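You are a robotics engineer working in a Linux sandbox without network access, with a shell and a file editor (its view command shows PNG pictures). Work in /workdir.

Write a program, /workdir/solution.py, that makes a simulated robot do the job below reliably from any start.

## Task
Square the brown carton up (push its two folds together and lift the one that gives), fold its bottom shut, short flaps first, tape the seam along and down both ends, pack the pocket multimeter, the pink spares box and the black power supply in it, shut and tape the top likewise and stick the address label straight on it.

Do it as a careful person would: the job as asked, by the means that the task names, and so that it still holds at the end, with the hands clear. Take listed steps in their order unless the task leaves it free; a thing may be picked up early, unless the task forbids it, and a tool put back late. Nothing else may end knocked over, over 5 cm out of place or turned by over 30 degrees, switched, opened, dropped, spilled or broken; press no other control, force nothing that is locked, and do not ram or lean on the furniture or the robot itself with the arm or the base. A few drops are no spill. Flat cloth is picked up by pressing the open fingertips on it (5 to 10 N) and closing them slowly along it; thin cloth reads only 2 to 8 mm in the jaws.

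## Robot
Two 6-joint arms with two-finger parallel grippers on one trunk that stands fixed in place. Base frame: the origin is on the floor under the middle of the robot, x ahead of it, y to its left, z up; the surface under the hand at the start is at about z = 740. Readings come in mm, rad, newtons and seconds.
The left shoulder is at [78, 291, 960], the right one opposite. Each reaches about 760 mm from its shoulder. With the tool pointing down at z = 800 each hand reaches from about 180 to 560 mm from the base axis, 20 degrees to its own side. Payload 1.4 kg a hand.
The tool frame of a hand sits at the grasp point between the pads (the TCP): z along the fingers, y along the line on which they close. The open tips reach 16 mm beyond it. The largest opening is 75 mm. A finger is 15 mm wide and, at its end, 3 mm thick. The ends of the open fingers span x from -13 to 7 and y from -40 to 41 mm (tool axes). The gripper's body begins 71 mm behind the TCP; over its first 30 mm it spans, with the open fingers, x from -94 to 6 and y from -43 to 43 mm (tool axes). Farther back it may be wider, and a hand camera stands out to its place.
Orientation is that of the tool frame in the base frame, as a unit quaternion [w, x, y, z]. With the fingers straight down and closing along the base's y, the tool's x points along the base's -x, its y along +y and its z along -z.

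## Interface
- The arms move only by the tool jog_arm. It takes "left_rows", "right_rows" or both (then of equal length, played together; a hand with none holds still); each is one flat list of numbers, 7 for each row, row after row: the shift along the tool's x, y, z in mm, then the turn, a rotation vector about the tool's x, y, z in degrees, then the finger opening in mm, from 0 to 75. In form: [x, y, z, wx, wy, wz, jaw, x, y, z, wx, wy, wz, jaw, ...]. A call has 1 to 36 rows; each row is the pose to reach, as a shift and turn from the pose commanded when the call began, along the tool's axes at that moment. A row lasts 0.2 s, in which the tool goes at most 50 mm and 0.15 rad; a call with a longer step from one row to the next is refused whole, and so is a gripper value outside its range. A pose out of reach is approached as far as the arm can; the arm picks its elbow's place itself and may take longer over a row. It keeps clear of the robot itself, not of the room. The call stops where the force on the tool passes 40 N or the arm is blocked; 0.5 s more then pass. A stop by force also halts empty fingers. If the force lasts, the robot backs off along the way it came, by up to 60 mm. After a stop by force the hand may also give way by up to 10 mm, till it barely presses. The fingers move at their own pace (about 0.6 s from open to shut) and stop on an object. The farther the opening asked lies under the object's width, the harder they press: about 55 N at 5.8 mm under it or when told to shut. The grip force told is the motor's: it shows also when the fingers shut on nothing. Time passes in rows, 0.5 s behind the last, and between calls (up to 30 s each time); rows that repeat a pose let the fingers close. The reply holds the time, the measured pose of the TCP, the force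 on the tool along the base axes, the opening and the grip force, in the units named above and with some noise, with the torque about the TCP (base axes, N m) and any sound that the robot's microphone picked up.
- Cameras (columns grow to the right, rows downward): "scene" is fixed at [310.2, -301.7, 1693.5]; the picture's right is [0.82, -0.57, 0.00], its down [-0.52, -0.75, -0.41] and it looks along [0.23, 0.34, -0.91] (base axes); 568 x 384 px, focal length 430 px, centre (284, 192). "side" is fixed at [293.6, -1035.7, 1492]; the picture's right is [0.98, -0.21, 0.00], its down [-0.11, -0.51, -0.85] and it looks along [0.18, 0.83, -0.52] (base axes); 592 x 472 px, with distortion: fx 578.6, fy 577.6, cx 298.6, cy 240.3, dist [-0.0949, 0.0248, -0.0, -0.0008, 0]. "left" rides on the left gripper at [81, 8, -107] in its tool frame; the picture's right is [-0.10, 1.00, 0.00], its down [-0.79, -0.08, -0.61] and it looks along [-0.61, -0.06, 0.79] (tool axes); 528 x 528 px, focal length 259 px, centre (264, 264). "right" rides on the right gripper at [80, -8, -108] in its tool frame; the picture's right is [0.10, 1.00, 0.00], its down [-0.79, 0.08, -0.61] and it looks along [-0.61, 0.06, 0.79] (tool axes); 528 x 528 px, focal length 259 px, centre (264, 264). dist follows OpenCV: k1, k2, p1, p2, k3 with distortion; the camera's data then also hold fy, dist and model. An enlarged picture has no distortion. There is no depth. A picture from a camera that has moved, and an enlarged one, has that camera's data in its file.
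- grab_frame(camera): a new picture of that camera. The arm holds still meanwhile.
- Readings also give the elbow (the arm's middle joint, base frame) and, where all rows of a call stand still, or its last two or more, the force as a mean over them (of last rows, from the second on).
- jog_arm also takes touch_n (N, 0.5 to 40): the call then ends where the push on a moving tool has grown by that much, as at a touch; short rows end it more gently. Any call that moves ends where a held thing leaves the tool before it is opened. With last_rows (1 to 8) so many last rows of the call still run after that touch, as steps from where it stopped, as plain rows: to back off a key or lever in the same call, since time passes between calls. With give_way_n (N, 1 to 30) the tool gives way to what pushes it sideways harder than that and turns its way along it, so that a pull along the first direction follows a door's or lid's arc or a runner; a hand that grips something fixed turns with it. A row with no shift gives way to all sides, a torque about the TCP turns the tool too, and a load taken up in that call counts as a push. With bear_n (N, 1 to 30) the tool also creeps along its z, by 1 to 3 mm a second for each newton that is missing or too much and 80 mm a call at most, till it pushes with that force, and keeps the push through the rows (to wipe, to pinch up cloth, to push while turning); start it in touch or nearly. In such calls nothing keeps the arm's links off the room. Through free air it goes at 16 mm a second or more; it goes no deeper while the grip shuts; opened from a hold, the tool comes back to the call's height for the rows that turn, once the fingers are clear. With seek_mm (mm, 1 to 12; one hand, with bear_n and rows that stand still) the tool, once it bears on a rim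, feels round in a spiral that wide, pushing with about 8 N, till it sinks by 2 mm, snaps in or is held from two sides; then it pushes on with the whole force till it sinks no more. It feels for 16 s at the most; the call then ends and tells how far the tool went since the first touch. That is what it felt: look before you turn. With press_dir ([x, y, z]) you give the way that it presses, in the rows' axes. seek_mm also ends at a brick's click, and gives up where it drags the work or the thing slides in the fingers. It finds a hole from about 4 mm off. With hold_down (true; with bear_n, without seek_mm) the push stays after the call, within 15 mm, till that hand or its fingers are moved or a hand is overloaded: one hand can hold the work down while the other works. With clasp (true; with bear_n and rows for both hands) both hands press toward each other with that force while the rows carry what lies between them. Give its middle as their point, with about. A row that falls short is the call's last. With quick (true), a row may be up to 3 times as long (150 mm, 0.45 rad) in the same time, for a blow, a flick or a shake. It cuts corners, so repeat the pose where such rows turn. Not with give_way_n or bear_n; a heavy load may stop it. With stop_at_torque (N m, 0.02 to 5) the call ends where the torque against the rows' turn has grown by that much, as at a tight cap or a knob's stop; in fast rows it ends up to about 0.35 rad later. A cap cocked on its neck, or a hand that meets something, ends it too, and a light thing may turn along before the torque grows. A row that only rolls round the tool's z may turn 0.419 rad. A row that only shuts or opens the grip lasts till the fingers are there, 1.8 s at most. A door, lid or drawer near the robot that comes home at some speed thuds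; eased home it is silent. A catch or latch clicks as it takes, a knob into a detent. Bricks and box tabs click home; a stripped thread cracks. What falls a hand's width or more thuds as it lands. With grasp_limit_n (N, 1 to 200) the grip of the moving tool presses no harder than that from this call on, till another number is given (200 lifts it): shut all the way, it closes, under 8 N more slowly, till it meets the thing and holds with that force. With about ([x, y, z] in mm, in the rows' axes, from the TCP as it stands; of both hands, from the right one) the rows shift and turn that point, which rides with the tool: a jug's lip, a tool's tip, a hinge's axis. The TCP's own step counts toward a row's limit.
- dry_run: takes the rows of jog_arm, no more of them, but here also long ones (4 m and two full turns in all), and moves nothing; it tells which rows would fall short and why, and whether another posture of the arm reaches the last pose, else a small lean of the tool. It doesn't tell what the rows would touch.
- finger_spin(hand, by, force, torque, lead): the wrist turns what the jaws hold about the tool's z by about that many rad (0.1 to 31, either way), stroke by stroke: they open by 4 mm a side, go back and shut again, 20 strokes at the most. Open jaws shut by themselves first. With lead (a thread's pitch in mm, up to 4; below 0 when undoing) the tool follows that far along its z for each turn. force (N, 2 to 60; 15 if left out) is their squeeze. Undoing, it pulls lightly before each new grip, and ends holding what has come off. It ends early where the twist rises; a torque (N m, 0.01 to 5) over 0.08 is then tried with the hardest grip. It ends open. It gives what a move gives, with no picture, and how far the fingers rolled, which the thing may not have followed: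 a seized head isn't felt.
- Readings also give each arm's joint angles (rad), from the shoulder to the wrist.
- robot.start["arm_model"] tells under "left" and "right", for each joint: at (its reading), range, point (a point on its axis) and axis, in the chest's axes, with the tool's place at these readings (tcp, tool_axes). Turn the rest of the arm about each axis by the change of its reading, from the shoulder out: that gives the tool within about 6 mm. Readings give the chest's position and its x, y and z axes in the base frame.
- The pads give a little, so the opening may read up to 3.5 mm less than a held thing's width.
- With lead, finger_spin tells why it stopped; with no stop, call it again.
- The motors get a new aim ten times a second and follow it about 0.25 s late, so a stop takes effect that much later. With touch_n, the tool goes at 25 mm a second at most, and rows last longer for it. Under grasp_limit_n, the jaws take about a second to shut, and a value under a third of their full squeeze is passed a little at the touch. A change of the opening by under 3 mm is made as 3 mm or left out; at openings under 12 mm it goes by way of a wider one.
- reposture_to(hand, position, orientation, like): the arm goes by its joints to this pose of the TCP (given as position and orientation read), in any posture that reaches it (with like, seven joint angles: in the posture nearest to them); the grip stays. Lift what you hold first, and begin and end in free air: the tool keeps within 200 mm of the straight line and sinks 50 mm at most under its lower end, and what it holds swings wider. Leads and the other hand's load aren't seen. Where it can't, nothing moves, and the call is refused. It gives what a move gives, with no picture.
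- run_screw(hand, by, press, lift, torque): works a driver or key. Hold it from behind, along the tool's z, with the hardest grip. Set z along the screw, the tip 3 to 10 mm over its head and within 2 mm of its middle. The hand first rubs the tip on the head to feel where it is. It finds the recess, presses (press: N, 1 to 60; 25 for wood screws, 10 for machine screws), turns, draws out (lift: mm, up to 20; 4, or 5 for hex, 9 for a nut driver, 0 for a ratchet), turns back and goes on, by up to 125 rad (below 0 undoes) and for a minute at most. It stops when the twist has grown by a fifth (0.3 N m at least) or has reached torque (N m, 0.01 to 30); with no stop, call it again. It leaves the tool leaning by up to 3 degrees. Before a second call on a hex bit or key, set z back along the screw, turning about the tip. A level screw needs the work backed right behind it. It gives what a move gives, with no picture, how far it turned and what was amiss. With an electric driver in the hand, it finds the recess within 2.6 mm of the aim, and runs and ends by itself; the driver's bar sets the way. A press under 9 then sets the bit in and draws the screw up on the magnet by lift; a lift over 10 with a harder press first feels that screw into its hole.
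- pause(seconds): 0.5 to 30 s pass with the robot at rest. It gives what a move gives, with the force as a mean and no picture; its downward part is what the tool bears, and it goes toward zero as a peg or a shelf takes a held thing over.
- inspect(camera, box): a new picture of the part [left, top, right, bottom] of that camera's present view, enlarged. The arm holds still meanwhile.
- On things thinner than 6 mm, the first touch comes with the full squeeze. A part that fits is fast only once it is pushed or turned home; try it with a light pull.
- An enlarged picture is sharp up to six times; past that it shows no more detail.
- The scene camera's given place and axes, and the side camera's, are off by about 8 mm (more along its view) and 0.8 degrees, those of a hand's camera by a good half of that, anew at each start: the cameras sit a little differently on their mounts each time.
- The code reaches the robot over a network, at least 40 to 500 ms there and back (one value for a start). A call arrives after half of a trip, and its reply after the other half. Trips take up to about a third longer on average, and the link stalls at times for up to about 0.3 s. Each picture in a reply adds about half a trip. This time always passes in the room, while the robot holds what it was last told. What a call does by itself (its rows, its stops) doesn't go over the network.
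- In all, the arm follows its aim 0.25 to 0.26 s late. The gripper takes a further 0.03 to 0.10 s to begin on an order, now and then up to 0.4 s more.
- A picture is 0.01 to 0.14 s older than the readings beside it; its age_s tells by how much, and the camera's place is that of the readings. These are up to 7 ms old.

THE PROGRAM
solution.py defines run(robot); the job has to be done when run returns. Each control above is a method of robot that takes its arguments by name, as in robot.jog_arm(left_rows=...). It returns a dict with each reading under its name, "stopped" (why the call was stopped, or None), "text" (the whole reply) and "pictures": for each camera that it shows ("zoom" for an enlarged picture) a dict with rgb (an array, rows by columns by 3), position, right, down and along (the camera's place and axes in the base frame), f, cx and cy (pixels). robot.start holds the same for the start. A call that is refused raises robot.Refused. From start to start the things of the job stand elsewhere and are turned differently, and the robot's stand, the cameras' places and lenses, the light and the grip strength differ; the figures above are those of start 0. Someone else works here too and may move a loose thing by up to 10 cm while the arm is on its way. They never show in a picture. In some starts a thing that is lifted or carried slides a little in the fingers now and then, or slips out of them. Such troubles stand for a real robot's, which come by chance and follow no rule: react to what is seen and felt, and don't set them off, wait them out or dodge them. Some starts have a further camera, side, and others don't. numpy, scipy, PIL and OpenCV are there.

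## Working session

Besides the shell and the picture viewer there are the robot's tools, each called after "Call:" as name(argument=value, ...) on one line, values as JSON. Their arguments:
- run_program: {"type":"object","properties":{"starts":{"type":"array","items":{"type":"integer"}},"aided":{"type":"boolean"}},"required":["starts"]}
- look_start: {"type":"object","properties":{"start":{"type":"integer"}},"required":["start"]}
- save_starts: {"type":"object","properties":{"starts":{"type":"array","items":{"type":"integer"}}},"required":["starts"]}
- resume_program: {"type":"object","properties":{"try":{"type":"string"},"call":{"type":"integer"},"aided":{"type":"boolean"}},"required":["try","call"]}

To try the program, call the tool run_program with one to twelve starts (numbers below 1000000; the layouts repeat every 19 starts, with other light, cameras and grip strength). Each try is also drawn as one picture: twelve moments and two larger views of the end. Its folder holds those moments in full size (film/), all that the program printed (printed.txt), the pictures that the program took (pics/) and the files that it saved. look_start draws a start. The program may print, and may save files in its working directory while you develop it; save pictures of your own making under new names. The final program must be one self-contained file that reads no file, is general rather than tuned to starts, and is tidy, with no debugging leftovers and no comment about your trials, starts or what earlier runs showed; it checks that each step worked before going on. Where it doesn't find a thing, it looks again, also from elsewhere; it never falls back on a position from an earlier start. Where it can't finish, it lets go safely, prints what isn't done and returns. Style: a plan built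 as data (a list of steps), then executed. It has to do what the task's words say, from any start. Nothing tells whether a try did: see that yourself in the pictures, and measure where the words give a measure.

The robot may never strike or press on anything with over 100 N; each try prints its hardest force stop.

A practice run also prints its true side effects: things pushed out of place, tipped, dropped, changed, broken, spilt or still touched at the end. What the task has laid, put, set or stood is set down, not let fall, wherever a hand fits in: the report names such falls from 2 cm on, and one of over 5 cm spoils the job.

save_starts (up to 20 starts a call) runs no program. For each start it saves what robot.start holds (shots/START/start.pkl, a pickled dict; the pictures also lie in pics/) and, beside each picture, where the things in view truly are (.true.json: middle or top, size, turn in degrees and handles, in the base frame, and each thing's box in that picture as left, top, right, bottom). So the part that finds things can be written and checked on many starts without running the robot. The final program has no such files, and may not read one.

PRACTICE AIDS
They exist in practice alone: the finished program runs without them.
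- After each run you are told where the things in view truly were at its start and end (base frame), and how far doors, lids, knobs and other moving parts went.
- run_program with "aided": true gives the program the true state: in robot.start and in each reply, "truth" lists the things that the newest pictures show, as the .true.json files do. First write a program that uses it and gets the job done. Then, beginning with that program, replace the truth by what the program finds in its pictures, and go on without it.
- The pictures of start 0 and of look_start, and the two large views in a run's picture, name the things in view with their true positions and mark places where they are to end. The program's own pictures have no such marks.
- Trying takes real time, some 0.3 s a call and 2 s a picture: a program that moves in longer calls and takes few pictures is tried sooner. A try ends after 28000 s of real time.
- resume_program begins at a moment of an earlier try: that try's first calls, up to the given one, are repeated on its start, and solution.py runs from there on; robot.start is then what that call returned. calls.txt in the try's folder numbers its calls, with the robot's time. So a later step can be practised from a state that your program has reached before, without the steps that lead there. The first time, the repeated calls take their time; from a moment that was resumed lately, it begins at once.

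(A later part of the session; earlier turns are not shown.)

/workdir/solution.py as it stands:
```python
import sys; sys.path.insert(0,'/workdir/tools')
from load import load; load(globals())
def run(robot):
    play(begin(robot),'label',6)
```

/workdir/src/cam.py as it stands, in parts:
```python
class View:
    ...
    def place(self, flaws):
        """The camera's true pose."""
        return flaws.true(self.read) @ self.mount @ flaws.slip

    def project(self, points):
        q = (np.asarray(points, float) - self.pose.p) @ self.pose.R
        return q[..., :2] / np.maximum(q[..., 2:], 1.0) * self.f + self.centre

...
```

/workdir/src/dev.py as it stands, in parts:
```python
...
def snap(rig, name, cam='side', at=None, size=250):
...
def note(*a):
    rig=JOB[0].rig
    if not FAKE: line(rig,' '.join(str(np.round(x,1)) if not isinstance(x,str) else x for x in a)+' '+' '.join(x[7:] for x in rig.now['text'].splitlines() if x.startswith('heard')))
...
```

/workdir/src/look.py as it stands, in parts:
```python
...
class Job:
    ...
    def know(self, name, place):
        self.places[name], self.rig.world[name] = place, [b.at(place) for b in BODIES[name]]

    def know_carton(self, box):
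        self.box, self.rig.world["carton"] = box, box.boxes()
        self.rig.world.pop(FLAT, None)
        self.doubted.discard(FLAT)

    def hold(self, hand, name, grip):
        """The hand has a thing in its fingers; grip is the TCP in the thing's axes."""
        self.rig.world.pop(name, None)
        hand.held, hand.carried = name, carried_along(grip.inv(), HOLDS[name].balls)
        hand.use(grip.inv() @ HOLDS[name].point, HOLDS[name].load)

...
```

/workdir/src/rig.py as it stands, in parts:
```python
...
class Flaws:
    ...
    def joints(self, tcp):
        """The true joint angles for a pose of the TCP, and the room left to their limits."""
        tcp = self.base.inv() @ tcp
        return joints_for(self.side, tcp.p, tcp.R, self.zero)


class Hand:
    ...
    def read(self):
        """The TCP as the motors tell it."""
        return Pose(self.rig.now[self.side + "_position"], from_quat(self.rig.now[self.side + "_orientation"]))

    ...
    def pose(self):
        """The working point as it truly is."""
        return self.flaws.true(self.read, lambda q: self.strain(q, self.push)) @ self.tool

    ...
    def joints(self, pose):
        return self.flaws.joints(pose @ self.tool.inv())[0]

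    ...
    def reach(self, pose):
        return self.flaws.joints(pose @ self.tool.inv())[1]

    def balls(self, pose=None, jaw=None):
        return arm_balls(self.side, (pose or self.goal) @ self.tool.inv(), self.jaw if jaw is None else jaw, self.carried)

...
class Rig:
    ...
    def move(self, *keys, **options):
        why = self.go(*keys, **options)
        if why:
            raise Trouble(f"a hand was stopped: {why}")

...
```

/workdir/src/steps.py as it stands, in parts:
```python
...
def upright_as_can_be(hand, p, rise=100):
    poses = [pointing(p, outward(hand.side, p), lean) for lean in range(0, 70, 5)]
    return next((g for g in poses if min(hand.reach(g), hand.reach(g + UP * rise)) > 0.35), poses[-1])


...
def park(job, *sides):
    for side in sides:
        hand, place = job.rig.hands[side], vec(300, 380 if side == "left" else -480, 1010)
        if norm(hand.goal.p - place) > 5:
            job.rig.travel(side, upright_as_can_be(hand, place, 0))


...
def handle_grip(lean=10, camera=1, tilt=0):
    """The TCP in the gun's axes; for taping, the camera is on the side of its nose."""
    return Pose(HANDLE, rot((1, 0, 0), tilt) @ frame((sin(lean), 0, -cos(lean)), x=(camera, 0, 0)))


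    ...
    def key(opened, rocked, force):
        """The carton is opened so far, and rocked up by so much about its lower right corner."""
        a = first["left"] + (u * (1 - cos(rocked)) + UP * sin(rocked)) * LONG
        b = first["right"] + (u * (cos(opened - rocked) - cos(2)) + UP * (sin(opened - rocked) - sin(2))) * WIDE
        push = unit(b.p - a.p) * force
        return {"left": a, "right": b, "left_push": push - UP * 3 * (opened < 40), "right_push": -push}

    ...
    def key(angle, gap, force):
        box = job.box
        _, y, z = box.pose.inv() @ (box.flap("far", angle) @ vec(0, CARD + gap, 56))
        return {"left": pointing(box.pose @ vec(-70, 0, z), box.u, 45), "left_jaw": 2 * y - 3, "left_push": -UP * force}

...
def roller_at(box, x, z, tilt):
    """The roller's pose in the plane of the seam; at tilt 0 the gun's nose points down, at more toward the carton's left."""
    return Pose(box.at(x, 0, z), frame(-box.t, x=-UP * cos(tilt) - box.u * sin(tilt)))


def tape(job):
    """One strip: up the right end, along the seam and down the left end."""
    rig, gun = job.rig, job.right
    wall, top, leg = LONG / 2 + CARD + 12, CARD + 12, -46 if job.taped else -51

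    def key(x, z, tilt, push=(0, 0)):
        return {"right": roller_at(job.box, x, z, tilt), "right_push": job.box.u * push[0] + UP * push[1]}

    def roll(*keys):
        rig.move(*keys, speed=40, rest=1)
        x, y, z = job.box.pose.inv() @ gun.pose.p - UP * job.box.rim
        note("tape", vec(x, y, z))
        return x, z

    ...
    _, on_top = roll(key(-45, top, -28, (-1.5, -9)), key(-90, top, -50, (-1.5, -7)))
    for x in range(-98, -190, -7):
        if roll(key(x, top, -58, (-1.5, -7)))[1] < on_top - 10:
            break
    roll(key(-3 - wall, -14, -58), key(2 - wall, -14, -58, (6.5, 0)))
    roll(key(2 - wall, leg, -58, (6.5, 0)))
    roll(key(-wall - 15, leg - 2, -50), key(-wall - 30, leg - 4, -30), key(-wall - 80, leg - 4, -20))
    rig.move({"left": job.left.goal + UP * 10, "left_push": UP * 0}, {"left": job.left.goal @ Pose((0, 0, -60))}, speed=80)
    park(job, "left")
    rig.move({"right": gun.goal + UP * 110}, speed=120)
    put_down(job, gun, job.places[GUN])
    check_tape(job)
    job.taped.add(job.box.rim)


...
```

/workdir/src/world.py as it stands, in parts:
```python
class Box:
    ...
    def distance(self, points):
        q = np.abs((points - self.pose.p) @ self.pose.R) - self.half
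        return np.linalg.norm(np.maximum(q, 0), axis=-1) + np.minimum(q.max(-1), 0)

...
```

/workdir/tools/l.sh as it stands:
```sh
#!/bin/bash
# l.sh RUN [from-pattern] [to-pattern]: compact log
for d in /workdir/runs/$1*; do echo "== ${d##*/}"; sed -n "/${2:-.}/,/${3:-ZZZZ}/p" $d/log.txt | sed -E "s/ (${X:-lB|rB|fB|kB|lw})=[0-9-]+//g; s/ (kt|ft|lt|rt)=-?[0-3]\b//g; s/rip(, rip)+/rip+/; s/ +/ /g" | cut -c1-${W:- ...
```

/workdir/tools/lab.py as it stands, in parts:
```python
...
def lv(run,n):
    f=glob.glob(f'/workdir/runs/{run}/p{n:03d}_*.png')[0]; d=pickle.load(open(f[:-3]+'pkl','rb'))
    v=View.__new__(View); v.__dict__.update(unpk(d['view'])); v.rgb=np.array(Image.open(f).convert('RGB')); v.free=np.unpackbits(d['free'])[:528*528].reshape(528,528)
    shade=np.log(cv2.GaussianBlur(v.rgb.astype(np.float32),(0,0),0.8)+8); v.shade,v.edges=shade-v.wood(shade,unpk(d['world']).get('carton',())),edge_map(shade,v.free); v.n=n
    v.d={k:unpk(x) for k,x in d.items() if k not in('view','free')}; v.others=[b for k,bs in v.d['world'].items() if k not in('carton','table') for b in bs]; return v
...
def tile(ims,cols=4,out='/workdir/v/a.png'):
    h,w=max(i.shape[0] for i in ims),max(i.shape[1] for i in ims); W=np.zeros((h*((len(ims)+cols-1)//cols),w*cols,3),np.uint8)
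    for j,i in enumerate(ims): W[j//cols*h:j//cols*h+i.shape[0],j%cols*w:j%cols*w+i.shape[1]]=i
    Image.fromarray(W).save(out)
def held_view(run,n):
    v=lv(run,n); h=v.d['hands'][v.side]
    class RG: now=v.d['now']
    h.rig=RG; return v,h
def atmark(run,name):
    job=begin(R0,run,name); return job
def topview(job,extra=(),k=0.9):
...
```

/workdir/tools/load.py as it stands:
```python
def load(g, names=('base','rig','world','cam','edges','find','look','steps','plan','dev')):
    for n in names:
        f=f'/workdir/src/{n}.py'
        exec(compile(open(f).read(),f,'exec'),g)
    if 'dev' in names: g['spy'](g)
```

View /workdir/runs/065_start1/film.png

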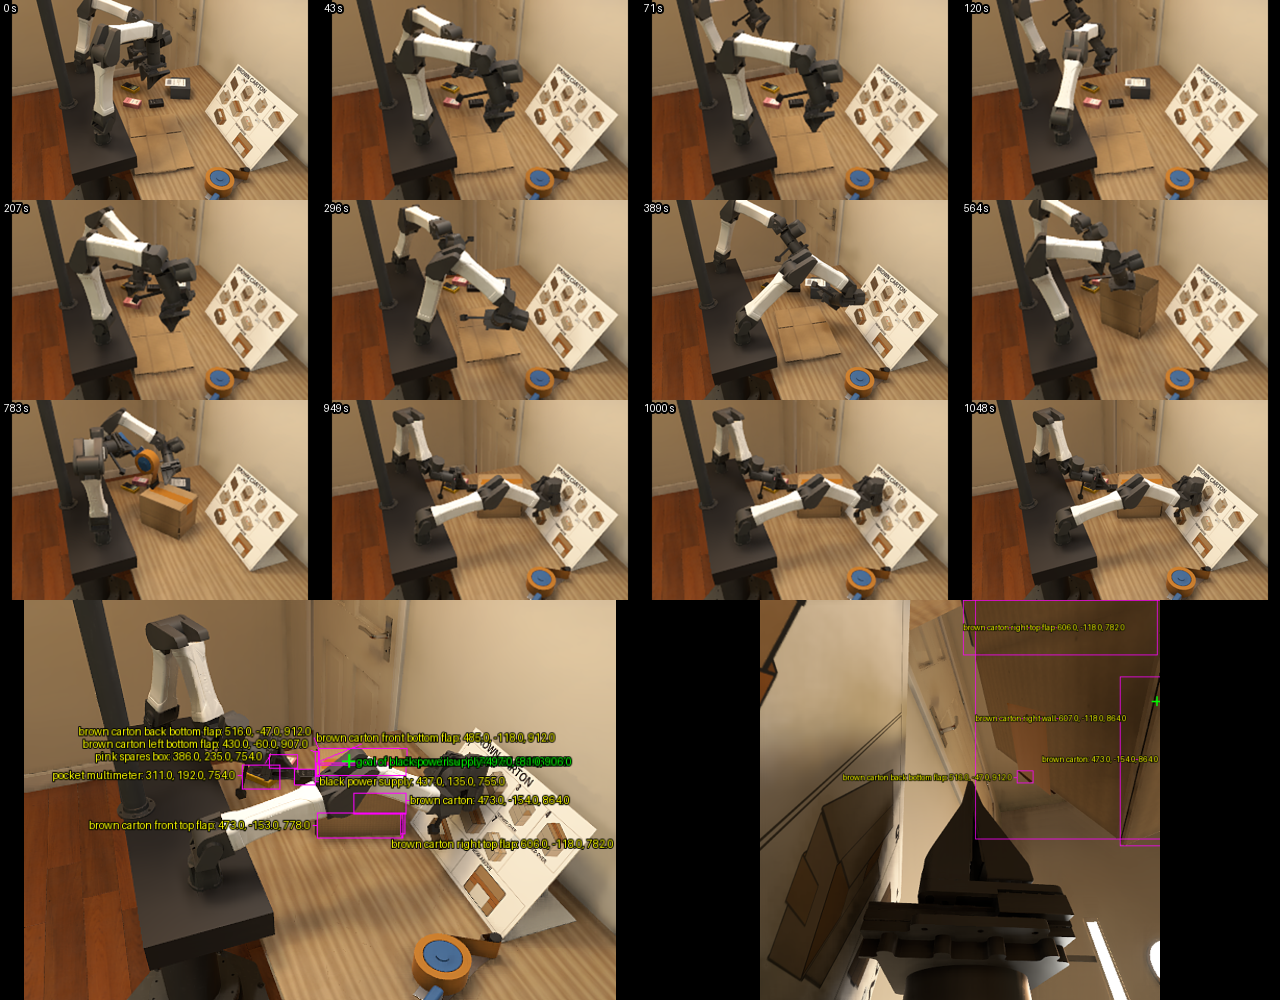

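```bash
cd /workdir && sed -n 1,150p src/rig.py | cut -c1-170; cat runs/065_start1/printed.txt | head -30
```

```text
class Trouble(Exception):
    """A step did not work out."""


class Pose:
    def __init__(self, p, R=np.eye(3)):
        self.p, self.R = np.array(p, float), np.array(R, float)

    def __matmul__(self, other):
        if isinstance(other, Pose):
            return Pose(self.p + self.R @ other.p, self.R @ other.R)
        return np.asarray(other, float) @ self.R.T + self.p

    def __add__(self, shift):
        return Pose(self.p + shift, self.R)

    def __sub__(self, shift):
        return Pose(self.p - shift, self.R)

    def inv(self):
        return Pose(-self.R.T @ self.p, self.R.T)

    def toward(self, other, t):
        return Pose(self.p + (other.p - self.p) * t, self.R @ from_rotvec(rotvec(self.R.T @ other.R) * t))

    def turned(self, axis, deg, about=None):
        about = self.p if about is None else about
        Q = rot(axis, deg)
        return Pose(about + Q @ (self.p - about), Q @ self.R)

    def gap(self, other):
        """Distance (mm) and angle (degrees) to another pose."""
        return norm(other.p - self.p), math.degrees(norm(rotvec(self.R.T @ other.R)))


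ORIGIN, TIP = Pose((0, 0, 0)), Pose((3, 0, 16))
SPRINGS = vec(330, 280, 250, 11.5, 14, 10)
PLAY = np.radians(vec(0.035, 0.035, 0.035, 0.4, 0.4, 0.4))
FOOT_LEAN = np.radians(vec(0, -0.85, 0))
SWEEP = vec(500, 500, 400, 260, 200, 120)


def shoulder(side):
    return vec(60, 300 if side == "left" else -300, 960)


def pose_for(side, q):
    """The pose of the TCP at these joint angles."""
    s = 1.0 if side == "left" else -1.0
    r, n = heading(math.degrees(-s * q[0])), heading(math.degrees(-s * q[0]) + 90)
    fore, pitch, yaw = q[1] + q[2] - FORE_BEND, q[1] + q[2] + q[3], s * (q[4] - math.pi / 2)
    link = r * math.sin(pitch) + UP * math.cos(pitch)
    w = (shoulder(side) + r * (20 + UPPER * math.sin(q[1]) + FORE * math.sin(fore))
         + UP * (UPPER * math.cos(q[1]) + FORE * math.cos(fore)) + link * WRIST)
    z = link * math.cos(yaw) + n * math.sin(yaw)
    x0 = cross(n, link)
    x = x0 * math.cos(q[5]) - s * cross(z, x0) * math.sin(q[5])
    return Pose(w + z * HAND + x * CRANK, np.column_stack([x, cross(z, x), z]))


def own_weight(side, q):
    """The torques (N m) that the arm's own weight puts on its joints."""
    s = 1.0 if side == "left" else -1.0
    upper, fore, pitch = UPPER * math.sin(q[1]), FORE * math.sin(q[1] + q[2] - FORE_BEND), q[1] + q[2] + q[3]
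    yaw = s * (q[4] - math.pi / 2)
    hand = (WRIST + 50 * math.cos(yaw)) * math.sin(pitch)
    return vec(0, 2.95 * upper + 1.72 * fore + hand, 1.72 * fore + hand, hand, 50 * s * math.sin(yaw) * math.cos(pitch), 0) / 102


def jacobian(side, q, tool=TIP):
    """Shift (m) and turn (rad) of the working point for a radian of each joint."""
    at, columns = pose_for(side, q) @ tool, []
    for k in range(6):
        near = pose_for(side, q + np.eye(6)[k] * 1e-4) @ tool
        D = near.R @ at.R.T
        columns.append(vec(*(near.p - at.p) / 1000, D[2, 1], D[0, 2], D[1, 0]) / 1e-4)
    return np.column_stack(columns)


class Flaws:
    """How an arm differs from its readings: the joints' zeros, the place of its foot and the slip of its camera."""
    SPREAD = vec(0.012, 0.012, 0.015, 0.05, 0.025, 0.03, 11, 3, 3, 0.005, 0.005, 0.004, 3, 3, 9, 0.006, 0.006, 0.006)

    def __init__(self, side, x=np.zeros(18)):
        x, foot = x * self.SPREAD, Pose(shoulder(side))
        self.side, self.zero, self.slip = side, x[:6], Pose(x[12:15], from_rotvec(x[15:]))
        self.base = foot @ Pose(x[6:9], from_rotvec(x[9:12] + FOOT_LEAN)) @ foot.inv()

    def true(self, read, strain=lambda q: 0.0):
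        """The TCP as it truly is when the motors tell read."""
        q = joints_for(self.side, read.p, read.R)[0] + self.zero
        return self.base @ pose_for(self.side, q + PLAY * (own_weight(self.side, q) - strain(q)))

    def joints(self, tcp):
        """The true joint angles for a pose of the TCP, and the room left to their limits."""
        tcp = self.base.inv() @ tcp
        return joints_for(self.side, tcp.p, tcp.R, self.zero)


class Hand:
    """One arm: its working point (tool), where that is to be (goal) and what it is to exert there (push)."""

    def __init__(self, side, rig):
        self.side, self.rig = side, rig
        self.tool, self.load, self.held, self.carried = TIP, None, None, None
        self.flaws, self.push, self.bias = Flaws(side), np.zeros(3), np.zeros(6)
        self.aim, self.goal, self.astray = self.read, self.pose, False
        self.jaw = float(np.clip(self.width, 0, 75))

    @property
    def other(self):
        return self.rig.right if self is self.rig.left else self.rig.left

    @property
    def read(self):
        """The TCP as the motors tell it."""
        return Pose(self.rig.now[self.side + "_position"], from_quat(self.rig.now[self.side + "_orientation"]))

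    @property
    def pose(self):
        """The working point as it truly is."""
        return self.flaws.true(self.read, lambda q: self.strain(q, self.push)) @ self.tool

    @property
    def width(self):
        return self.rig.now[self.side + "_grip_width"]

    @property
    def force(self):
        return np.array(self.rig.now[self.side + "_force"])

    @property
    def miss(self):
        return self.pose.p - self.goal.p

    def use(self, tool, load=None):
        """Work with another point of the hand; load is the weight (N) it carries and its place from that point."""
        self.goal = self.goal @ self.tool.inv() @ tool
        self.tool, self.load, self.bias = tool, load, np.zeros(6)

    def joints(self, pose):
        return self.flaws.joints(pose @ self.tool.inv())[0]

    def posed(self, q):
        return self.flaws.base @ pose_for(self.side, q) @ self.tool

    def reach(self, pose):
        return self.flaws.joints(pose @ self.tool.inv())[1]

    def balls(self, pose=None, jaw=None):
square the carton up: the flat carton is not to be seen
tape the bottom: there is tape missing on the seam
slide the carton to the work place: a hand was stopped: out of reach
slide the carton to the work place: a hand was stopped: out of reach
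slide the carton to the work place: a hand was stopped: out of reach
slide the carton to the work place: a hand was stopped: out of reach
```

```bash
cd /workdir && cat > /tmp/w/a.py <<'E'
exec(open('/workdir/tools/lab.py').read())
job=atmark('065_start1','long'); rig=job.rig; gun=job.right
v,h=held_view('065_start1',91); job.know_carton(v.d['box']); print(job.box.folded, job.box.place.p)
job.hold(gun,GUN,handle_grip()); gun.jaw=0
wall=LONG/2+CARD+12
gun.goal=roller_at(job.box,-wall-80,-55,-20)+UP*110
job.left.goal=upright_as_can_be(job.left,vec(300,380,1010),0); job.left.jaw=0
job.know(GUN,lv('065_start1',89).d['world'] and job.places[GUN]); rig.world.pop(GUN)
rest=job.places[GUN]@HOLDS[GUN].point
way=rig.way('right',rest+UP*70,0)
for p in [gun.goal]+way:
    b=gun.balls(p); cl=[(bx.distance(b[:,:3])-b[:,3]) for bx in rig.world['carton']]; m=np.min(cl,0); 
    print(p.p, np.degrees(gun.joints(p)).round(), round(m.min()), m.argmin(), len(b), round(gun.reach(p),2))
E
python3 /tmp/w/a.py
```

```text
{'left': 90, 'right': 90, 'near': 90, 'far': 90} [ 412.3 -166.9  740. ]
[296.5   2.8 967. ] [ 73. -15. 112.   6. 132. -11.] 96 216 258 0.83
[303.3   6.5 962.5] [ 70. -14. 111.   8. 130.  -7.] 94 215 258 0.86
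[310.4  10.  958.4] [ 67. -12. 109.   9. 128.  -4.] 90 213 258 0.89
[317.8  13.1 955. ] [ 63. -11. 108.  10. 126.  -0.] 87 213 258 0.92
[326.1  15.6 952.6] [ 60.  -9. 106.  12. 124.   3.] 81 217 258 0.96
[335.3  17.4 951.2] [ 57.  -8. 104.  13. 123.   6.] 76 217 258 0.98
[345.5  18.4 950.6] [ 54.  -6. 103.  14. 121.   9.] 70 217 258 1.01
[356.1  18.9 950.6] [ 50.  -5. 101.  16. 119.  12.] 64 217 258 1.04
[367.2  18.8 951. ] [ 47.  -3.  99.  17. 118.  15.] 58 217 258 1.07
[378.7  18.1 952. ] [ 44.  -2.  97.  19. 116.  18.] 53 217 258 1.1
[390.8  16.7 953.5] [ 41.  -0.  95.  20. 114.  21.] 51 217 258 1.13
[403.6  12.6 953.5] [ 38.   1.  93.  21. 113.  24.] 47 218 258 1.13
[416.8   5.7 951.8] [ 34.   3.  92.  23. 112.  26.] 43 220 258 1.11
[430.3  -2.  950.4] [ 31.   5.  90.  24. 110.  28.] 40 215 258 1.08
[443.9 -10.5 949.3] [ 28.   7.  89.  26. 109.  31.] 37 216 258 1.06
[457.6 -19.9 948.5] [ 25.   8.  87.  27. 108.  33.] 38 216 258 1.03
[471.4 -30.1 948. ] [ 21.  10.  85.  28. 107.  35.] 43 216 258 1.01
[485.3 -41.4 947.8] [ 18.  12.  84.  30. 105.  38.] 44 197 258 0.98
[499.2 -53.6 947.9] [ 15.  14.  82.  31. 104.  40.] 40 197 258 0.96
[513.1 -66.9 948.3] [ 12.  15.  80.  33. 103.  42.] 35 197 258 0.93
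[527.  -81.3 949. ] [  9.  17.  79.  34. 102.  45.] 32 197 258 0.91
[540.6 -96.9 949.9] [  5.  19.  77.  36. 100.  47.] 28 197 258 0.88
[ 554.1 -113.8  951. ] [ 2. 21. 75. 37. 99. 50.] 25 197 258 0.86
[ 567.3 -131.9  952.3] [-1. 23. 74. 38. 98. 52.] 26 197 258 0.83
[ 580.1 -151.4  953.8] [-4. 24. 72. 40. 96. 54.] 33 197 258 0.81
[ 592.4 -172.3  955.5] [-8. 26. 70. 41. 95. 57.] 44 196 258 0.79
[ 604.  -194.6  957.3] [-11.  28.  69.  43.  94.  59.] 55 221 258 0.76
[ 614.9 -218.3  959.1] [-14.  30.  67.  44.  93.  61.] 65 222 258 0.74
[ 623.9 -244.1  958.7] [-17.  31.  65.  45.  91.  63.] 78 223 258 0.71
[ 631.8 -271.   958.2] [-21.  33.  64.  47.  90.  66.] 96 223 258 0.69
[ 638.5 -299.2  957.6] [-24.  35.  62.  48.  89.  68.] 116 223 258 0.66
[ 643.9 -328.5  956.9] [-27.  37.  61.  50.  88.  70.] 137 197 258 0.64
[ 647.7 -358.9  956.1] [-30.  39.  59.  51.  87.  72.] 155 197 258 0.61
[ 649.9 -390.4  955.1] [-34.  41.  58.  53.  86.  74.] 172 197 258 0.59
[ 650.3 -422.7  953.5] [-37.  43.  56.  54.  85.  76.] 189 197 258 0.56
[ 646.5 -456.   946.3] [-40.  44.  56.  56.  84.  79.] 203 197 258 0.53
[ 638.5 -489.8  933.2] [-44.  46.  56.  57.  83.  82.] 215 197 258 0.51
[ 628.1 -523.7  919.6] [-47.  48.  57.  58.  82.  84.] 228 197 258 0.48
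[ 615.2 -557.4  905.4] [-51.  50.  57.  60.  81.  87.] 243 197 258 0.46
[ 599.8 -590.7  890.5] [-54.  51.  58.  61.  80.  90.] 257 197 258 0.43
[ 581.8 -623.1  874.9] [-58.  53.  58.  63.  79.  93.] 272 198 258 0.41
[ 572.7 -608.   851.4] [-57.  52.  63.  63.  80.  94.] 255 198 258 0.39
[ 567.6 -599.8  840. ] [-57.  52.  65.  62.  81.  94.] 245 198 258 0.38
```

```bash
cd /workdir && cat > /tmp/w/a.py <<'E'
exec(open('/workdir/tools/lab.py').read())
ims=[]
for n in (95,97,96,101,104,105):
    try: v=lv('065_start1',n)
    except Exception as e: continue
    b=lv('065_start1',102).d['box']
    c=np.clip(v.project(b.at(-100,0,-10)),70,458).astype(int)
    ims.append(cv2.resize(v.rgb[c[1]-70:c[1]+70,c[0]-70:c[0]+70],None,fx=3,fy=3,interpolation=cv2.INTER_CUBIC))
tile(ims,3)
E
python3 /tmp/w/a.py; diff <(sed -n '/^def tape/,/^def check_tape/p' old/src_062/steps.py) <(sed -n '/^def tape/,/^def check_tape/p' src/steps.py); grep -hE "^tape \[-1[0-4]" runs/062_start{9,10,16}/log.txt | sed -E "s/ (lB|rB|fB|kB|lw|kt|ft|lt|rt)=[0-9-]+//g; s/lm[^ ]* F[^ ]* //; s/ C .*//" | head -20; grep -hE "see .* moved \[ ?[0-9]{2,3}\." runs/06[25]*/log.txt | grep -v UNSURE | awk '{ if (match($0,/moved \[ ?[0-9]+/)) { v=substr($0,RSTART+7,RLENGTH-7)+0; if (v>35) print } }' | cut -c1-110 | head -40
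```

```text
37c37
<     roll(key(2 - wall, -8, -58), key(2 - wall, -8, -58, (6.5, 0)))
---
>     roll(key(-3 - wall, -14, -58), key(2 - wall, -14, -58, (6.5, 0)))
tape [-102.3    1.9   10.3]  rm-1,5,-5 F1,-2,3
tape [-110.6    3.1   10.9]  rm-1,6,-5 F0,-2,2
tape [-136.2    2.3  -11.5]  rm-14,20,-27 F0,-2,-4
tape [-123.9    2.9   -4.5] rip rm2,2,3 F-4,3,-3
tape [-123.9    3.2  -47.2] rip rm2,2,4 F-5,6,-2
tape [-106.6    3.4    8. ]  rm-1,9,-8 F0,-3,2
tape [-130.6    5.2  -10.3]  rm-8,25,-26 F0,-3,-4
tape [-106.3    2.2    8.1]  rm-2,8,-7 F-1,-3,3
tape [-132.5    4.9  -10.2]  rm-9,26,-26 F0,-4,-3
tape [-123.7    3.1   -5.3] rip rm3,2,3 F-4,8,-2
tape [-124.2    3.1  -43.3] rip rm2,2,3 F-4,5,-2
tape [-103.5    3.5   11. ] rip rm-1,6,-4 F1,-1,4
tape [-109.6    2.6   10.8]  rm-1,5,-5 F1,-2,2
tape [-135.8    6.3   -6. ]  rm-11,22,-21 F0,0,-2
tape [-128.7    3.7  -10.9] rip rm-1,6,-3 F-4,5,-2
tape [-129.     4.2  -52.9] rip rm0,7,-2 F-3,6,-1
   see multimeter p95 e0.46 c0.42 d0.3  moved [52.5  0.4] err [-1.2  1.4] -0.9
   see multimeter p93 e0.52 c0.56 d0.4  moved [51.8  0.6] err [-0.5  0.3] -0.1
   see supply p109 e0.35 c0.81 d0.7  moved [47.3  0.2] err [ 107.5 -229.1] -17.9
   see multimeter p92 e0.58 c0.49 d0.4  moved [52.7  0.4] err [0.7 1. ] -0.2
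   see multimeter p94 e0.51 c0.52 d0.4  moved [51.7  0.7] err [1.  0.2] -0.3
   see box p52 e0.29 d0.3  moved [37.7  2.8] err [ 1. 35.] -1.2 skew 0/1 [ 4  3 12  5] kB=1 ft=1 lB=84 lw=89 r
   see gun p67 e0.30 c0.35 d0.5  moved [93.9 30.1] err [-0.4 -0.6] -38.4
   see box p96 e0.58 d0.2  moved [127.1  36.7] err [-1.  -2.1] 0.1 skew 2/2 [90 90 90 90] kB=90 kt=1 fB=90 ft=
   see multimeter p103 e0.51 c0.54 d0.4  moved [51.4  0.1] err [-0.5  0.3] -0.4
   see multimeter p102 e0.49 c0.51 d0.4  moved [52.6  0.8] err [0.1 0.5] -0.3
   see box p63 e0.36 d0.2  moved [65.9 51.4] err [0.9 2.3] 0.3 skew 3/4 [-1 -1  0 -4] kB=-6 ft=1 lB=-1 lt=1 lw
   see box p63 e0.35 d0.2  moved [66.3 51.5] err [0.8 1.9] 0.2 skew 3/4 [-1  0  0 -4] kB=-6 ft=1 lB=-1 lt=1 lw
   see box p81 e0.31 d0.3  moved [42.1 22.2] err [-24.2   3.8] -0.1 skew 5/25 [  3 100   2   1] kB=-6 ft=-1 lB
   see box p85 e0.29 d0.7  moved [197.   34.5] err [-138.6 -178.7] -56.9 skew 2/25 [90 88  0  0] kB=-6 ft=-1 l
   see box p88 e0.35 d0.2  moved [42.3 21.7] err [-10.4   2.8] -0.7 skew 15/25 [ 5 -2  0 -1] kB=-6 ft=-1 lB=-1
   see box p88 e0.30 d0.2  moved [43.9 22.3] err [-30.2   4.9] -0.0 skew -0/25 [ 2 -2  1  2] kB=-6 ft=-1 lB=-1
   see multimeter p151 e0.46 c0.43 d0.4  moved [53.7  2.2] err [ 0.4 -0.6] -0.0
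   see multimeter p94 e0.54 c0.54 d0.3  moved [50.8  0.4] err [-0.4  0.2] 0.2
   see multimeter p86 e0.53 c0.46 d0.3  moved [54.5  1.2] err [-1.4  0.8] -0.7
```

View /workdir/v/a.png

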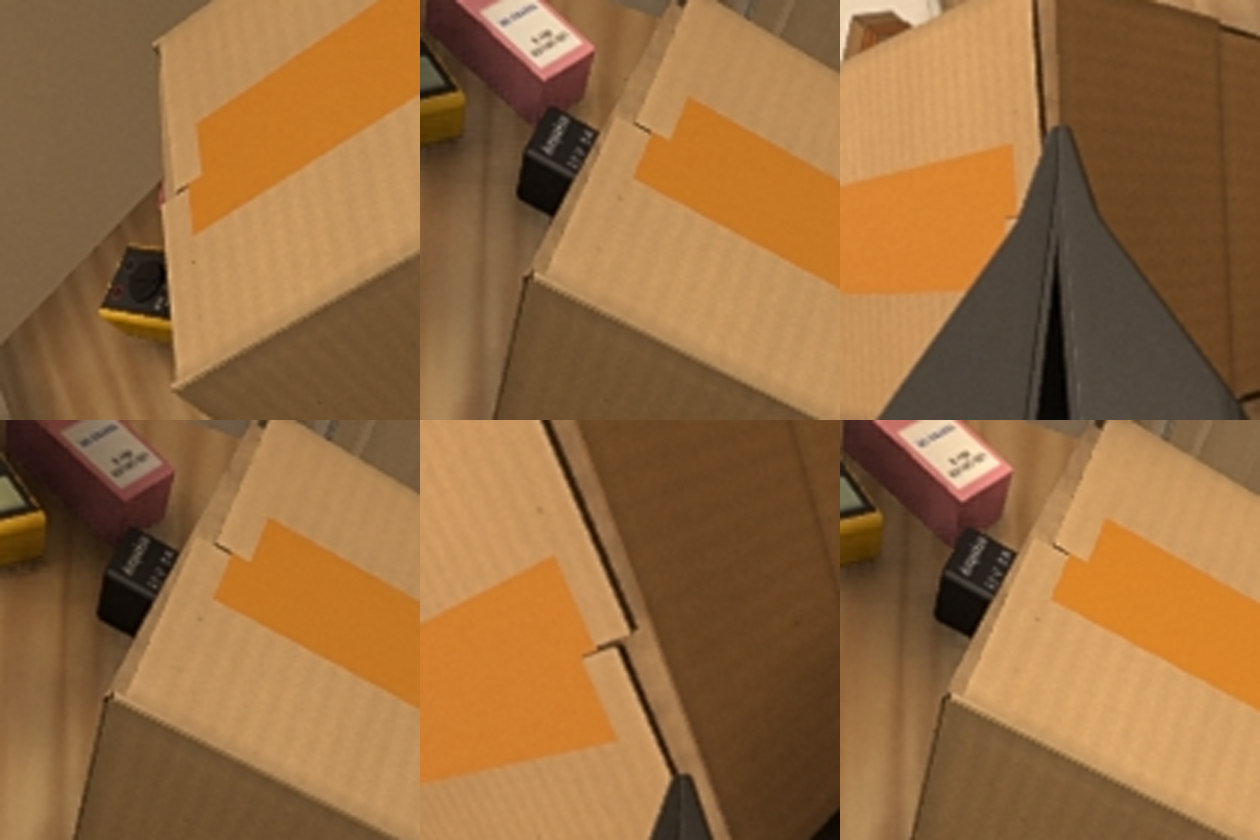

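```bash
cd /workdir && X=zz W=190 tools/l.sh 065_start5 "MARK square" "MARK short" | sed -E 's/ (lw)=[0-9-]+//' | head -70
```

```text
== 065_start5
MARK square call 155 t=387
 see box p53 e0.57 d0.4 moved [2.8 0.1] err [3.8 1. ] -0.1 skew -3/-2 [0 0 1 0] 1s
pinch 3.0 lm-2,1,-2 F-1,3,-1 rm1,1,-1 F0,1,-1 kB=-2 C 398 -208 808 -82 33
down 3.3 lm22,-21,44 F-2,0,18 rm1,1,-1 F-1,0,0 kB=-16 kt=-10 lt=9 C 389 -210 867 -53 70
 see box p54 e0.14 d0.3 UNSURE moved [68.1 10.9] err [-34.6 32.3] 40.7 skew 0/4 [ 1 1 -1 -1] kB=-6 lB=-1 1s
 see box p56 e0.14 d0.3 UNSURE moved [61.3 52.1] err [29.7 2. ] -0.4 skew -7/4 [-1 -2 0 -3] kB=-6 lB=-1 2s
 see box p58 e0.04 d0.4 UNSURE moved [4.6 0.4] err [21.4 63.1] 51.2 skew -3/4 [-1 2 0 0] kB=-6 lB=-1 2s
TROUBLE stood the carton is not to be seen @stand_up:367
 at lm0,0,0 F0,2,-2 rm0,0,0 F1,-1,1 kB=-6 lB=-1 C 291 -102 864 -107 90
MARK trouble1 call 177 t=436
 see box p61 e0.10 d0.3 UNSURE moved [90.3 31.5] err [111.5 34. ] 83.2 skew -3/4 [ 0 0 39 45] kB=-6 lB=-1 2s
 see box p61 e0.16 d0.3 UNSURE moved [39.9 12.3] err [-13.8 63.1] 39.4 skew 1/4 [ 1 1 1 21] kB=-6 lB=-1 2s
 see box p61 e0.19 d0.2 UNSURE moved [91. 32.7] err [26.9 40.5] 84.3 skew 1/4 [ 0 0 37 15] kB=-6 lB=-1 2s
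 see box p63 e0.36 d0.2 moved [65.9 51.4] err [0.9 2.3] 0.3 skew 3/4 [-1 -1 0 -4] kB=-6 lB=-1 4s
 see box p63 e0.35 d0.2 moved [66.3 51.5] err [0.8 1.9] 0.2 skew 3/4 [-1 0 0 -4] kB=-6 lB=-1 3s
 see box p63 e0.23 d0.4 UNSURE moved [147.7 51.9] err [ 10.5 138.9] -0.3 skew 5/4 [ 2 -1 57 7] kB=-6 lB=-1 2s
 see box p65 e0.42 d0.2 moved [2.9 0.5] err [ 1.2 -0.6] -0.2 skew 4/4 [-1 -1 -1 -5] kB=-6 lB=-1 1s
slid lm3,-3,9 F0,0,0 rm-3,2,1 F2,-1,0 kB=-6 lB=-1 C 390 -194 864 -33 90
 see box p67 e0.13 d0.2 UNSURE moved [57.4 18.7] err [17.4 4.2] -3.7 skew 8/25 [-1 -2 -1 -6] kB=-6 lB=-1 1s
 see box p69 e0.16 d0.3 UNSURE moved [126.2 18.2] err [22.2 80.3] -40.6 skew -7/25 [-1 -4 0 -5] kB=-6 lB=-1 1s
 see box p71 e0.16 d0.3 UNSURE moved [12.8 0.4] err [ -9.3 -42.6] -22.7 skew 1/25 [-2 0 1 -6] kB=-6 lB=-1 2s
TROUBLE slid the carton is not to be seen @slide_carton:586
 at lm0,-1,0 F1,-1,1 rm0,0,-1 F0,0,0 kB=-6 lB=-1 C 390 -194 864 -33 90
MARK trouble2 call 214 t=535
 see box p74 e0.27 d0.1 moved [14.4 2.8] err [-11.8 -49. ] -25.2 skew -1/25 [-1 13 1 5] kB=-6 lB=-1 2s
 see box p74 e0.26 d0.3 UNSURE moved [13.9 1.8] err [-10.9 -47.5] -24.1 skew -1/25 [-1 13 5 5] kB=-6 lB=-1 2s
 see box p74 e0.06 d0.5 UNSURE moved [13.5 1.5] err [-10.9 -39.3] -23.8 skew -4/25 [ 0 0 64 64] kB=-6 lB=-1 2s
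 see box p76 e0.17 d0.5 UNSURE moved [100.2 19.5] err [71.4 0.1] -2.9 skew 3/25 [-1 27 2 0] kB=-6 lB=-1 3s
 see box p76 e0.13 d0.4 UNSURE moved [3.7 0. ] err [-19.2 -41.2] -22.4 skew -6/25 [ 2 2 10 10] kB=-6 lB=-1 3s
 see box p76 e0.07 d0.4 UNSURE moved [16. 3.4] err [-11.9 -35.2] -25.7 skew -6/25 [ 0 0 57 58] kB=-6 lB=-1 2s
 see box p78 e0.19 d0.3 UNSURE moved [9.9 0.2] err [-12. -41.8] -22.1 skew 1/25 [ 0 -2 4 67] kB=-6 lB=-1 2s
 see box p78 e0.19 d0.3 UNSURE moved [10. 0.] err [-12.1 -42.3] -22.3 skew 0/25 [ 1 0 5 66] kB=-6 lB=-1 3s
 see box p78 e0.43 d1.5 UNSURE moved [251.4 34.8] err [ -96.1 -241.5] -57.2 skew -1/25 [90 90 0 0] kB=-6 lB=-1 3s
TROUBLE short the carton is not to be seen @
 at lm0,0,-2 F0,-1,-1 rm1,-1,0 F0,0,-1 kB=-6 lB=-1 C 390 -194 864 -33 90
MARK trouble3 call 234 t=583
 see box p81 e0.24 d0.3 UNSURE moved [13.7 0.2] err [ -8.4 -42.8] -22.2 skew 2/25 [-1 -1 2 62] kB=-6 lB=-1 2s
 see box p81 e0.31 d0.3 moved [42.1 22.2] err [-24.2 3.8] -0.1 skew 5/25 [ 3 100 2 1] kB=-6 lB=-1 2s
 see box p81 e0.03 d0.4 UNSURE moved [12. 1.7] err [ -5.9 -38.4] -20.6 skew -1/25 [42 88 5 2] kB=-6 lB=-1 3s
 see box p83 e0.29 d0.4 moved [13.7 0.1] err [ -8. -41.5] -22.4 skew 2/25 [-2 3 6 63] kB=-6 lB=-1 2s
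 see box p83 e0.31 d0.4 moved [13.2 0. ] err [ -8.5 -41.6] -22.4 skew 2/25 [ 0 5 6 63] kB=-6 lB=-1 2s
 see box p83 e0.16 d0.3 UNSURE moved [175.6 17.9] err [-52.2 114.6] -4.5 skew -6/25 [-1 0 -2 29] kB=-6 lB=-1 2s
 see box p85 e0.31 d0.3 moved [13.1 3. ] err [ -8.2 -38.8] -19.3 skew 6/25 [-2 0 71 72] kB=-6 lB=-1 3s
 see box p85 e0.31 d0.3 moved [13.1 3.1] err [ -8.2 -38.6] -19.2 skew 6/25 [-1 12 71 7] kB=-6 lB=-1 3s
 see box p85 e0.29 d0.7 moved [197. 34.5] err [-138.6 -178.7] -56.9 skew 2/25 [90 88 0 0] kB=-6 lB=-1 3s
TROUBLE short the carton is not to be seen @
 at lm0,-1,1 F-1,1,-1 rm0,1,0 F0,0,-1 kB=-6 lB=-1 C 390 -194 864 -33 90
MARK trouble4 call 254 t=635
 see box p88 e0.35 d0.2 moved [42.3 21.7] err [-10.4 2.8] -0.7 skew 15/25 [ 5 -2 0 -1] kB=-6 lB=-1 2s
 see box p88 e0.30 d0.2 moved [43.9 22.3] err [-30.2 4.9] -0.0 skew -0/25 [ 2 -2 1 2] kB=-6 lB=-1 2s
 see box p88 e0.08 d0.4 UNSURE moved [6.1 0.7] err [-23.6 -43.6] -21.7 skew -4/25 [33 75 56 7] kB=-6 lB=-1 2s
 see box p90 e0.25 d0.5 UNSURE moved [8.1 2.3] err [-2.7 5.2] -3.0 skew 18/25 [ 5 -2 0 0] kB=-6 lB=-1 1s
 see box p92 e0.44 d0.2 moved [12.7 0.5] err [ 1.3 -2. ] -0.2 skew 23/25 [ 1 -1 1 -3] kB=-6 lB=-1 2s
 see box p94 e0.41 d0.3 moved [1.8 0.6] err [-0.5 -1.9] 0.4 skew 25/25 [ 1 -2 1 -3] kB=-6 lB=-1 1s
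slid lm-2,-1,0 F-8,11,1 rm8,-6,-3 F7,-9,2 kB=-6 lB=-1 C 362 -224 864 -55 90
 see box p96 e0.13 d0.2 UNSURE moved [3.3 1.1] err [-5.5 -0. ] 1.7 skew 13/-2 [ 2 -2 0 -1] kB=-6 lB=-1 1s
 see box p98 e0.19 d0.4 UNSURE moved [2.3 1.6] err [-2.6 -1.1] -0.9 skew 11/-2 [ 1 -3 0 -3] kB=-6 lB=-1 1s
 see box p100 e0.28 d0.3 moved [4.4 1.2] err [-3.2 1.4] -0.6 skew 8/-2 [ 2 -3 0 -5] kB=-6 lB=-1 2s
MARK slid call 293 t=753
 see box p102 e0.66 d0.1 moved [4.4 1.1] err [ 0.8 -0.6] 0.5 skew -2/-2 [-2 -2 0 -6] kB=-6 lB=-1 1s
fold lm1,1,-1 F-3,3,2 rm-2,-2,-2 F7,-2,2 kB=-6 lB=26 rB=29 C 355 -219 864 -57 90
fold lm-1,1,-1 F-3,4,2 rm2,-4,-2 F-1,-3,1 kB=-6 lB=61 rB=60 C 355 -219 864 -57 90
fold lm-2,3,-3 F1,-2,3 rm3,-4,-1 F-3,-1,2 kB=-6 lB=107 rB=102 C 355 -218 864 -57 90
fold lm-5,6,-3 F-1,1,1 rm5,-1,-2 F2,2,2 kB=-6 lB=151 rB=140 C 356 -218 864 -57 90
 see box p104 e0.49 d0.1 moved [1.1 1.7] err [-1.6 0.2] -0.1 skew 0/1 [93 84 0 -1] kB=-6 lB=93 rB=85 2s
MARK short call 309 t=802
```

```bash
cd /workdir && W=170 tools/l.sh 065_start2 | grep -B5 -A4 TROUBLE | cut -c1-170; cat > /tmp/w/a.py <<'E'
exec(open('/workdir/tools/lab.py').read())
ims=[]
for run,m in (('065_start4','square'),('065_start5','square')):
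    job=atmark(run,m); print(job.edge,job.work[ON_FLAPS].p,job.box.place.p); ims.append(topview(job,k=0.6))
tile(ims,2)
E
python3 /tmp/w/a.py
```

```text
held 82.7 [-0.4 -0.1 0.5] 1.3 lm1,0,-1 F-2,1,-2 rm0,0,0 F1,-1,0 C 481 -155 742 -90 0
held 85.0 [-0.8 0.3 0.5] 1.3 lm-2,1,-1 F3,-1,-2 rm0,0,0 F0,0,0 C 481 -155 742 -90 0
 see multimeter p36 e0.44 c0.35 d0.2 moved [2.3 0.3] err [-0.6 1.1] -0.2
 see pink p37 e0.62 c0.37 d0.3 moved [0.5 0. ] err [1. 0.5] 0.1
 !! call 96 stopped in row 8 (left hand): the force on the tool changed by as much as was asked; the commanded pose now lies on the row's line, as far along as the tool g
TROUBLE room a hand was stopped: stopped in row 8 (left hand): the force on the tool changed by as much as was asked; the commanded pose now lies on the row's line, as fa
 at lm0,0,0 F1,-3,5 rm0,0,0 F1,0,0 C 481 -155 742 -90 0
MARK trouble1 call 97 t=242
 see pink p39 e0.25 c0.09 d1.0 UNSURE moved [51.3 2.1] err [-23.3 -1.2] 1.2
 see pink p39 e0.60 c0.21 d0.5 UNSURE moved [65.2 2.4] err [-0.2 -0.7] 1.5
--
 see box p130 e0.56 d0.1 moved [0.8 0.4] err [-0.7 0.3] -0.5 skew -3/3 [91 85 0 36] ft=36 lt=88 rt=84 1s
MARK tuck2 call 462 t=1186
 see box p132 e0.45 d0.5 moved [2.7 0.3] err [ 1.7 -0.9] -0.8 skew -2/3 [91 85 0 39] ft=36 lt=88 rt=84 1s
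fold lm8,2,3 F3,5,9 rm-4,0,0 F-6,-1,-2 ft=49 lt=89 rt=85 C 504 -118 790 -59 90
fold lm28,2,4 F7,4,15 rm-2,1,1 F-5,0,-2 ft=61 lt=89 rt=86 C 504 -118 790 -59 90
TROUBLE long2 the long flaps are caught @fold_long_flaps:446>fold:396
 at lm28,2,4 F7,4,15 rm-2,1,1 F-5,0,-2 ft=61 lt=89 rt=86 C 504 -118 790 -59 90
MARK trouble2 call 471 t=1207
 see box p135 e0.53 d0.2 moved [3. 0.8] err [-0.9 0.3] 0.0 skew -2/2 [90 86 1 37] ft=36 lt=88 rt=86 1s
 see box p137 e0.45 d0.3 moved [7.7 0.9] err [ 6.5 -1.9] -0.9 skew -1/2 [92 86 1 40] ft=36 lt=88 rt=86 1s
--
 see box p167 e0.28 d0.2 moved [1.3 1. ] err [-0.7 0.1] 0.8 skew 0/2 [90 90 90 90] kt=90 ft=90 lt=90 rt=90 1s
dabbed lm0,-1,-1 F1,0,0 rm-2,1,0 F0,0,-1 kt=90 ft=90 lt=90 rt=90 C 502 -116 790 -59 90
dabbed lm0,-1,0 F0,0,0 rm-1,1,1 F1,1,-1 kt=90 ft=90 lt=90 rt=90 C 502 -116 790 -59 90
dabbed lm0,-1,0 F1,0,0 rm-2,2,1 F2,1,0 kt=90 ft=90 lt=90 rt=90 C 502 -116 790 -59 90
 !! call 604 None ['left hand out of reach, approached as far as the arm can: row 31 (row 31: the arm would meet the other arm; short by 11.0 mm and 0.07 rad)']
TROUBLE label a hand was stopped: out of reach @press_label:809
 at lm0,0,0 F-1,3,0 rm-2,2,1 F2,1,-1 kt=90 ft=90 lt=90 rt=90 C 502 -116 790 -59 90
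MARK trouble3 call 605 t=1573
 !! call 608 None ['left hand out of reach, approached as far as the arm can: row 1 (row 1: the arm would meet the other arm; short by 9.0 mm and 0.0 rad)']
 see box p169 e0.35 d0.2 moved [2. 1.3] err [-0.8 -1.9] -0.5 skew -4/2 [90 90 90 90] kt=90 ft=90 lt=90 rt=90 1s
150.0 [ 405. -180.  740.] [ 333.5 -190.9  740. ]
194.0 [ 415. -170.  740.] [ 374.7 -212.9  740. ]
```

View /workdir/v/a.png

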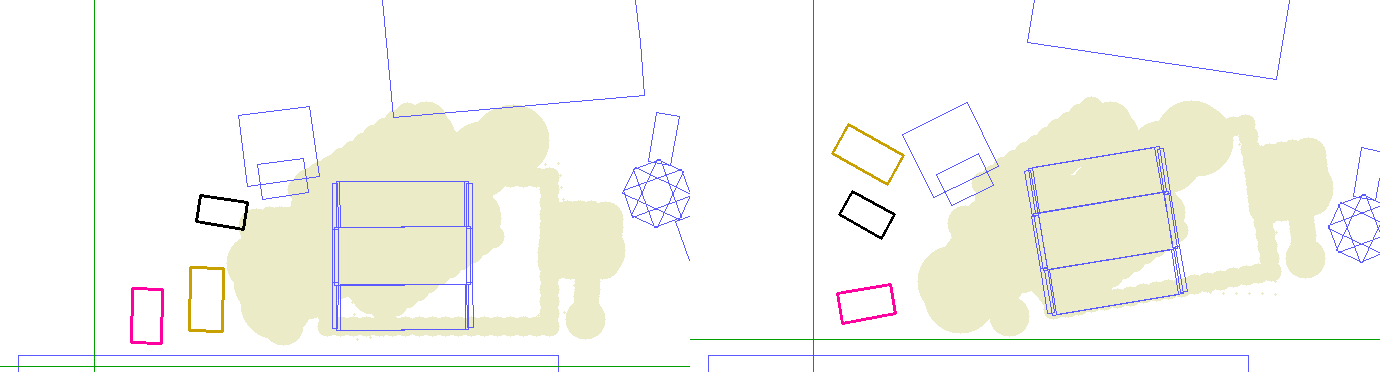

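```bash
cd /workdir && cat tools/go.py
cat > /tmp/w/x1.py <<'E'
import inspect
src=open('/workdir/src/steps.py').read()
t=src[src.index('def tape(job)'):src.index('def check_tape')]
t=t.replace("    roll(key(-3 - wall, -14, -58), key(2 - wall, -14, -58, (6.5, 0)))\n","""    roll(key(-3 - wall, -30, -58), key(2 - wall, -30, -58, (6.5, 0)))
    for z in (-25,-20,-16,-12,-9,-6):
        roll(key(2 - wall, z, -58, (6.5, 0)))
        if 'rip' in rig.now['text']: break
""")
t=t.replace('''    park(job, "left")
    rig.move({"right": gun.goal + UP * 110}, speed=120)
''','''    note('off'); park(job, "left"); note('parked')
    rig.move({"right": gun.goal + UP * 110}, speed=120); note('up')
    way=rig.way('right',job.places[GUN]@HOLDS[GUN].point+UP*70,0)
    for i in range(0,len(way),6):
        rig.move(*[{'right':p} for p in way[i:i+6]],speed=230,rest=0); note('way',gun.pose.p)
        if 5<i<25: snap(rig,'way','scene',job.box.at(),250)
''')
exec(t); PLAN[10]=PLAN[10]._replace(action=tape)
E
python3 tools/go.py tape 1 065_start1 long "exec(open('/tmp/w/x1.py').read(),globals())"; cat solution.py
```

```text
# go.py LAST NTROUBLES [RUN MARK [extra code]]: write the dev solution.py (from the start, or resumed at a mark) and print the call number
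import sys,re,glob
a=sys.argv[1:]; src="import sys; sys.path.insert(0,'/workdir/tools')\nfrom load import load; load(globals())\ndef run(robot):\n"
if len(a)<3: src+=f"    play(begin(robot),'{a[0]}',{a[1]})\n"
else:
    src+=f"    job=begin(robot,'{a[2]}','{a[3]}'); {a[4] if a[4:] else 'pass'}\n    play(job,'{a[0]}',{a[1]},{a[3].startswith('trouble')})\n"
    print(re.findall(f'MARK {a[3]} call \\d+',open(glob.glob(f'/workdir/runs/{a[2]}*/log.txt')[0]).read()))
open('/workdir/solution.py','w').write(src)
['MARK long call 256']
import sys; sys.path.insert(0,'/workdir/tools')
from load import load; load(globals())
def run(robot):
    job=begin(robot,'065_start1','long'); exec(open('/tmp/w/x1.py').read(),globals())
    play(job,'tape',1,False)
```

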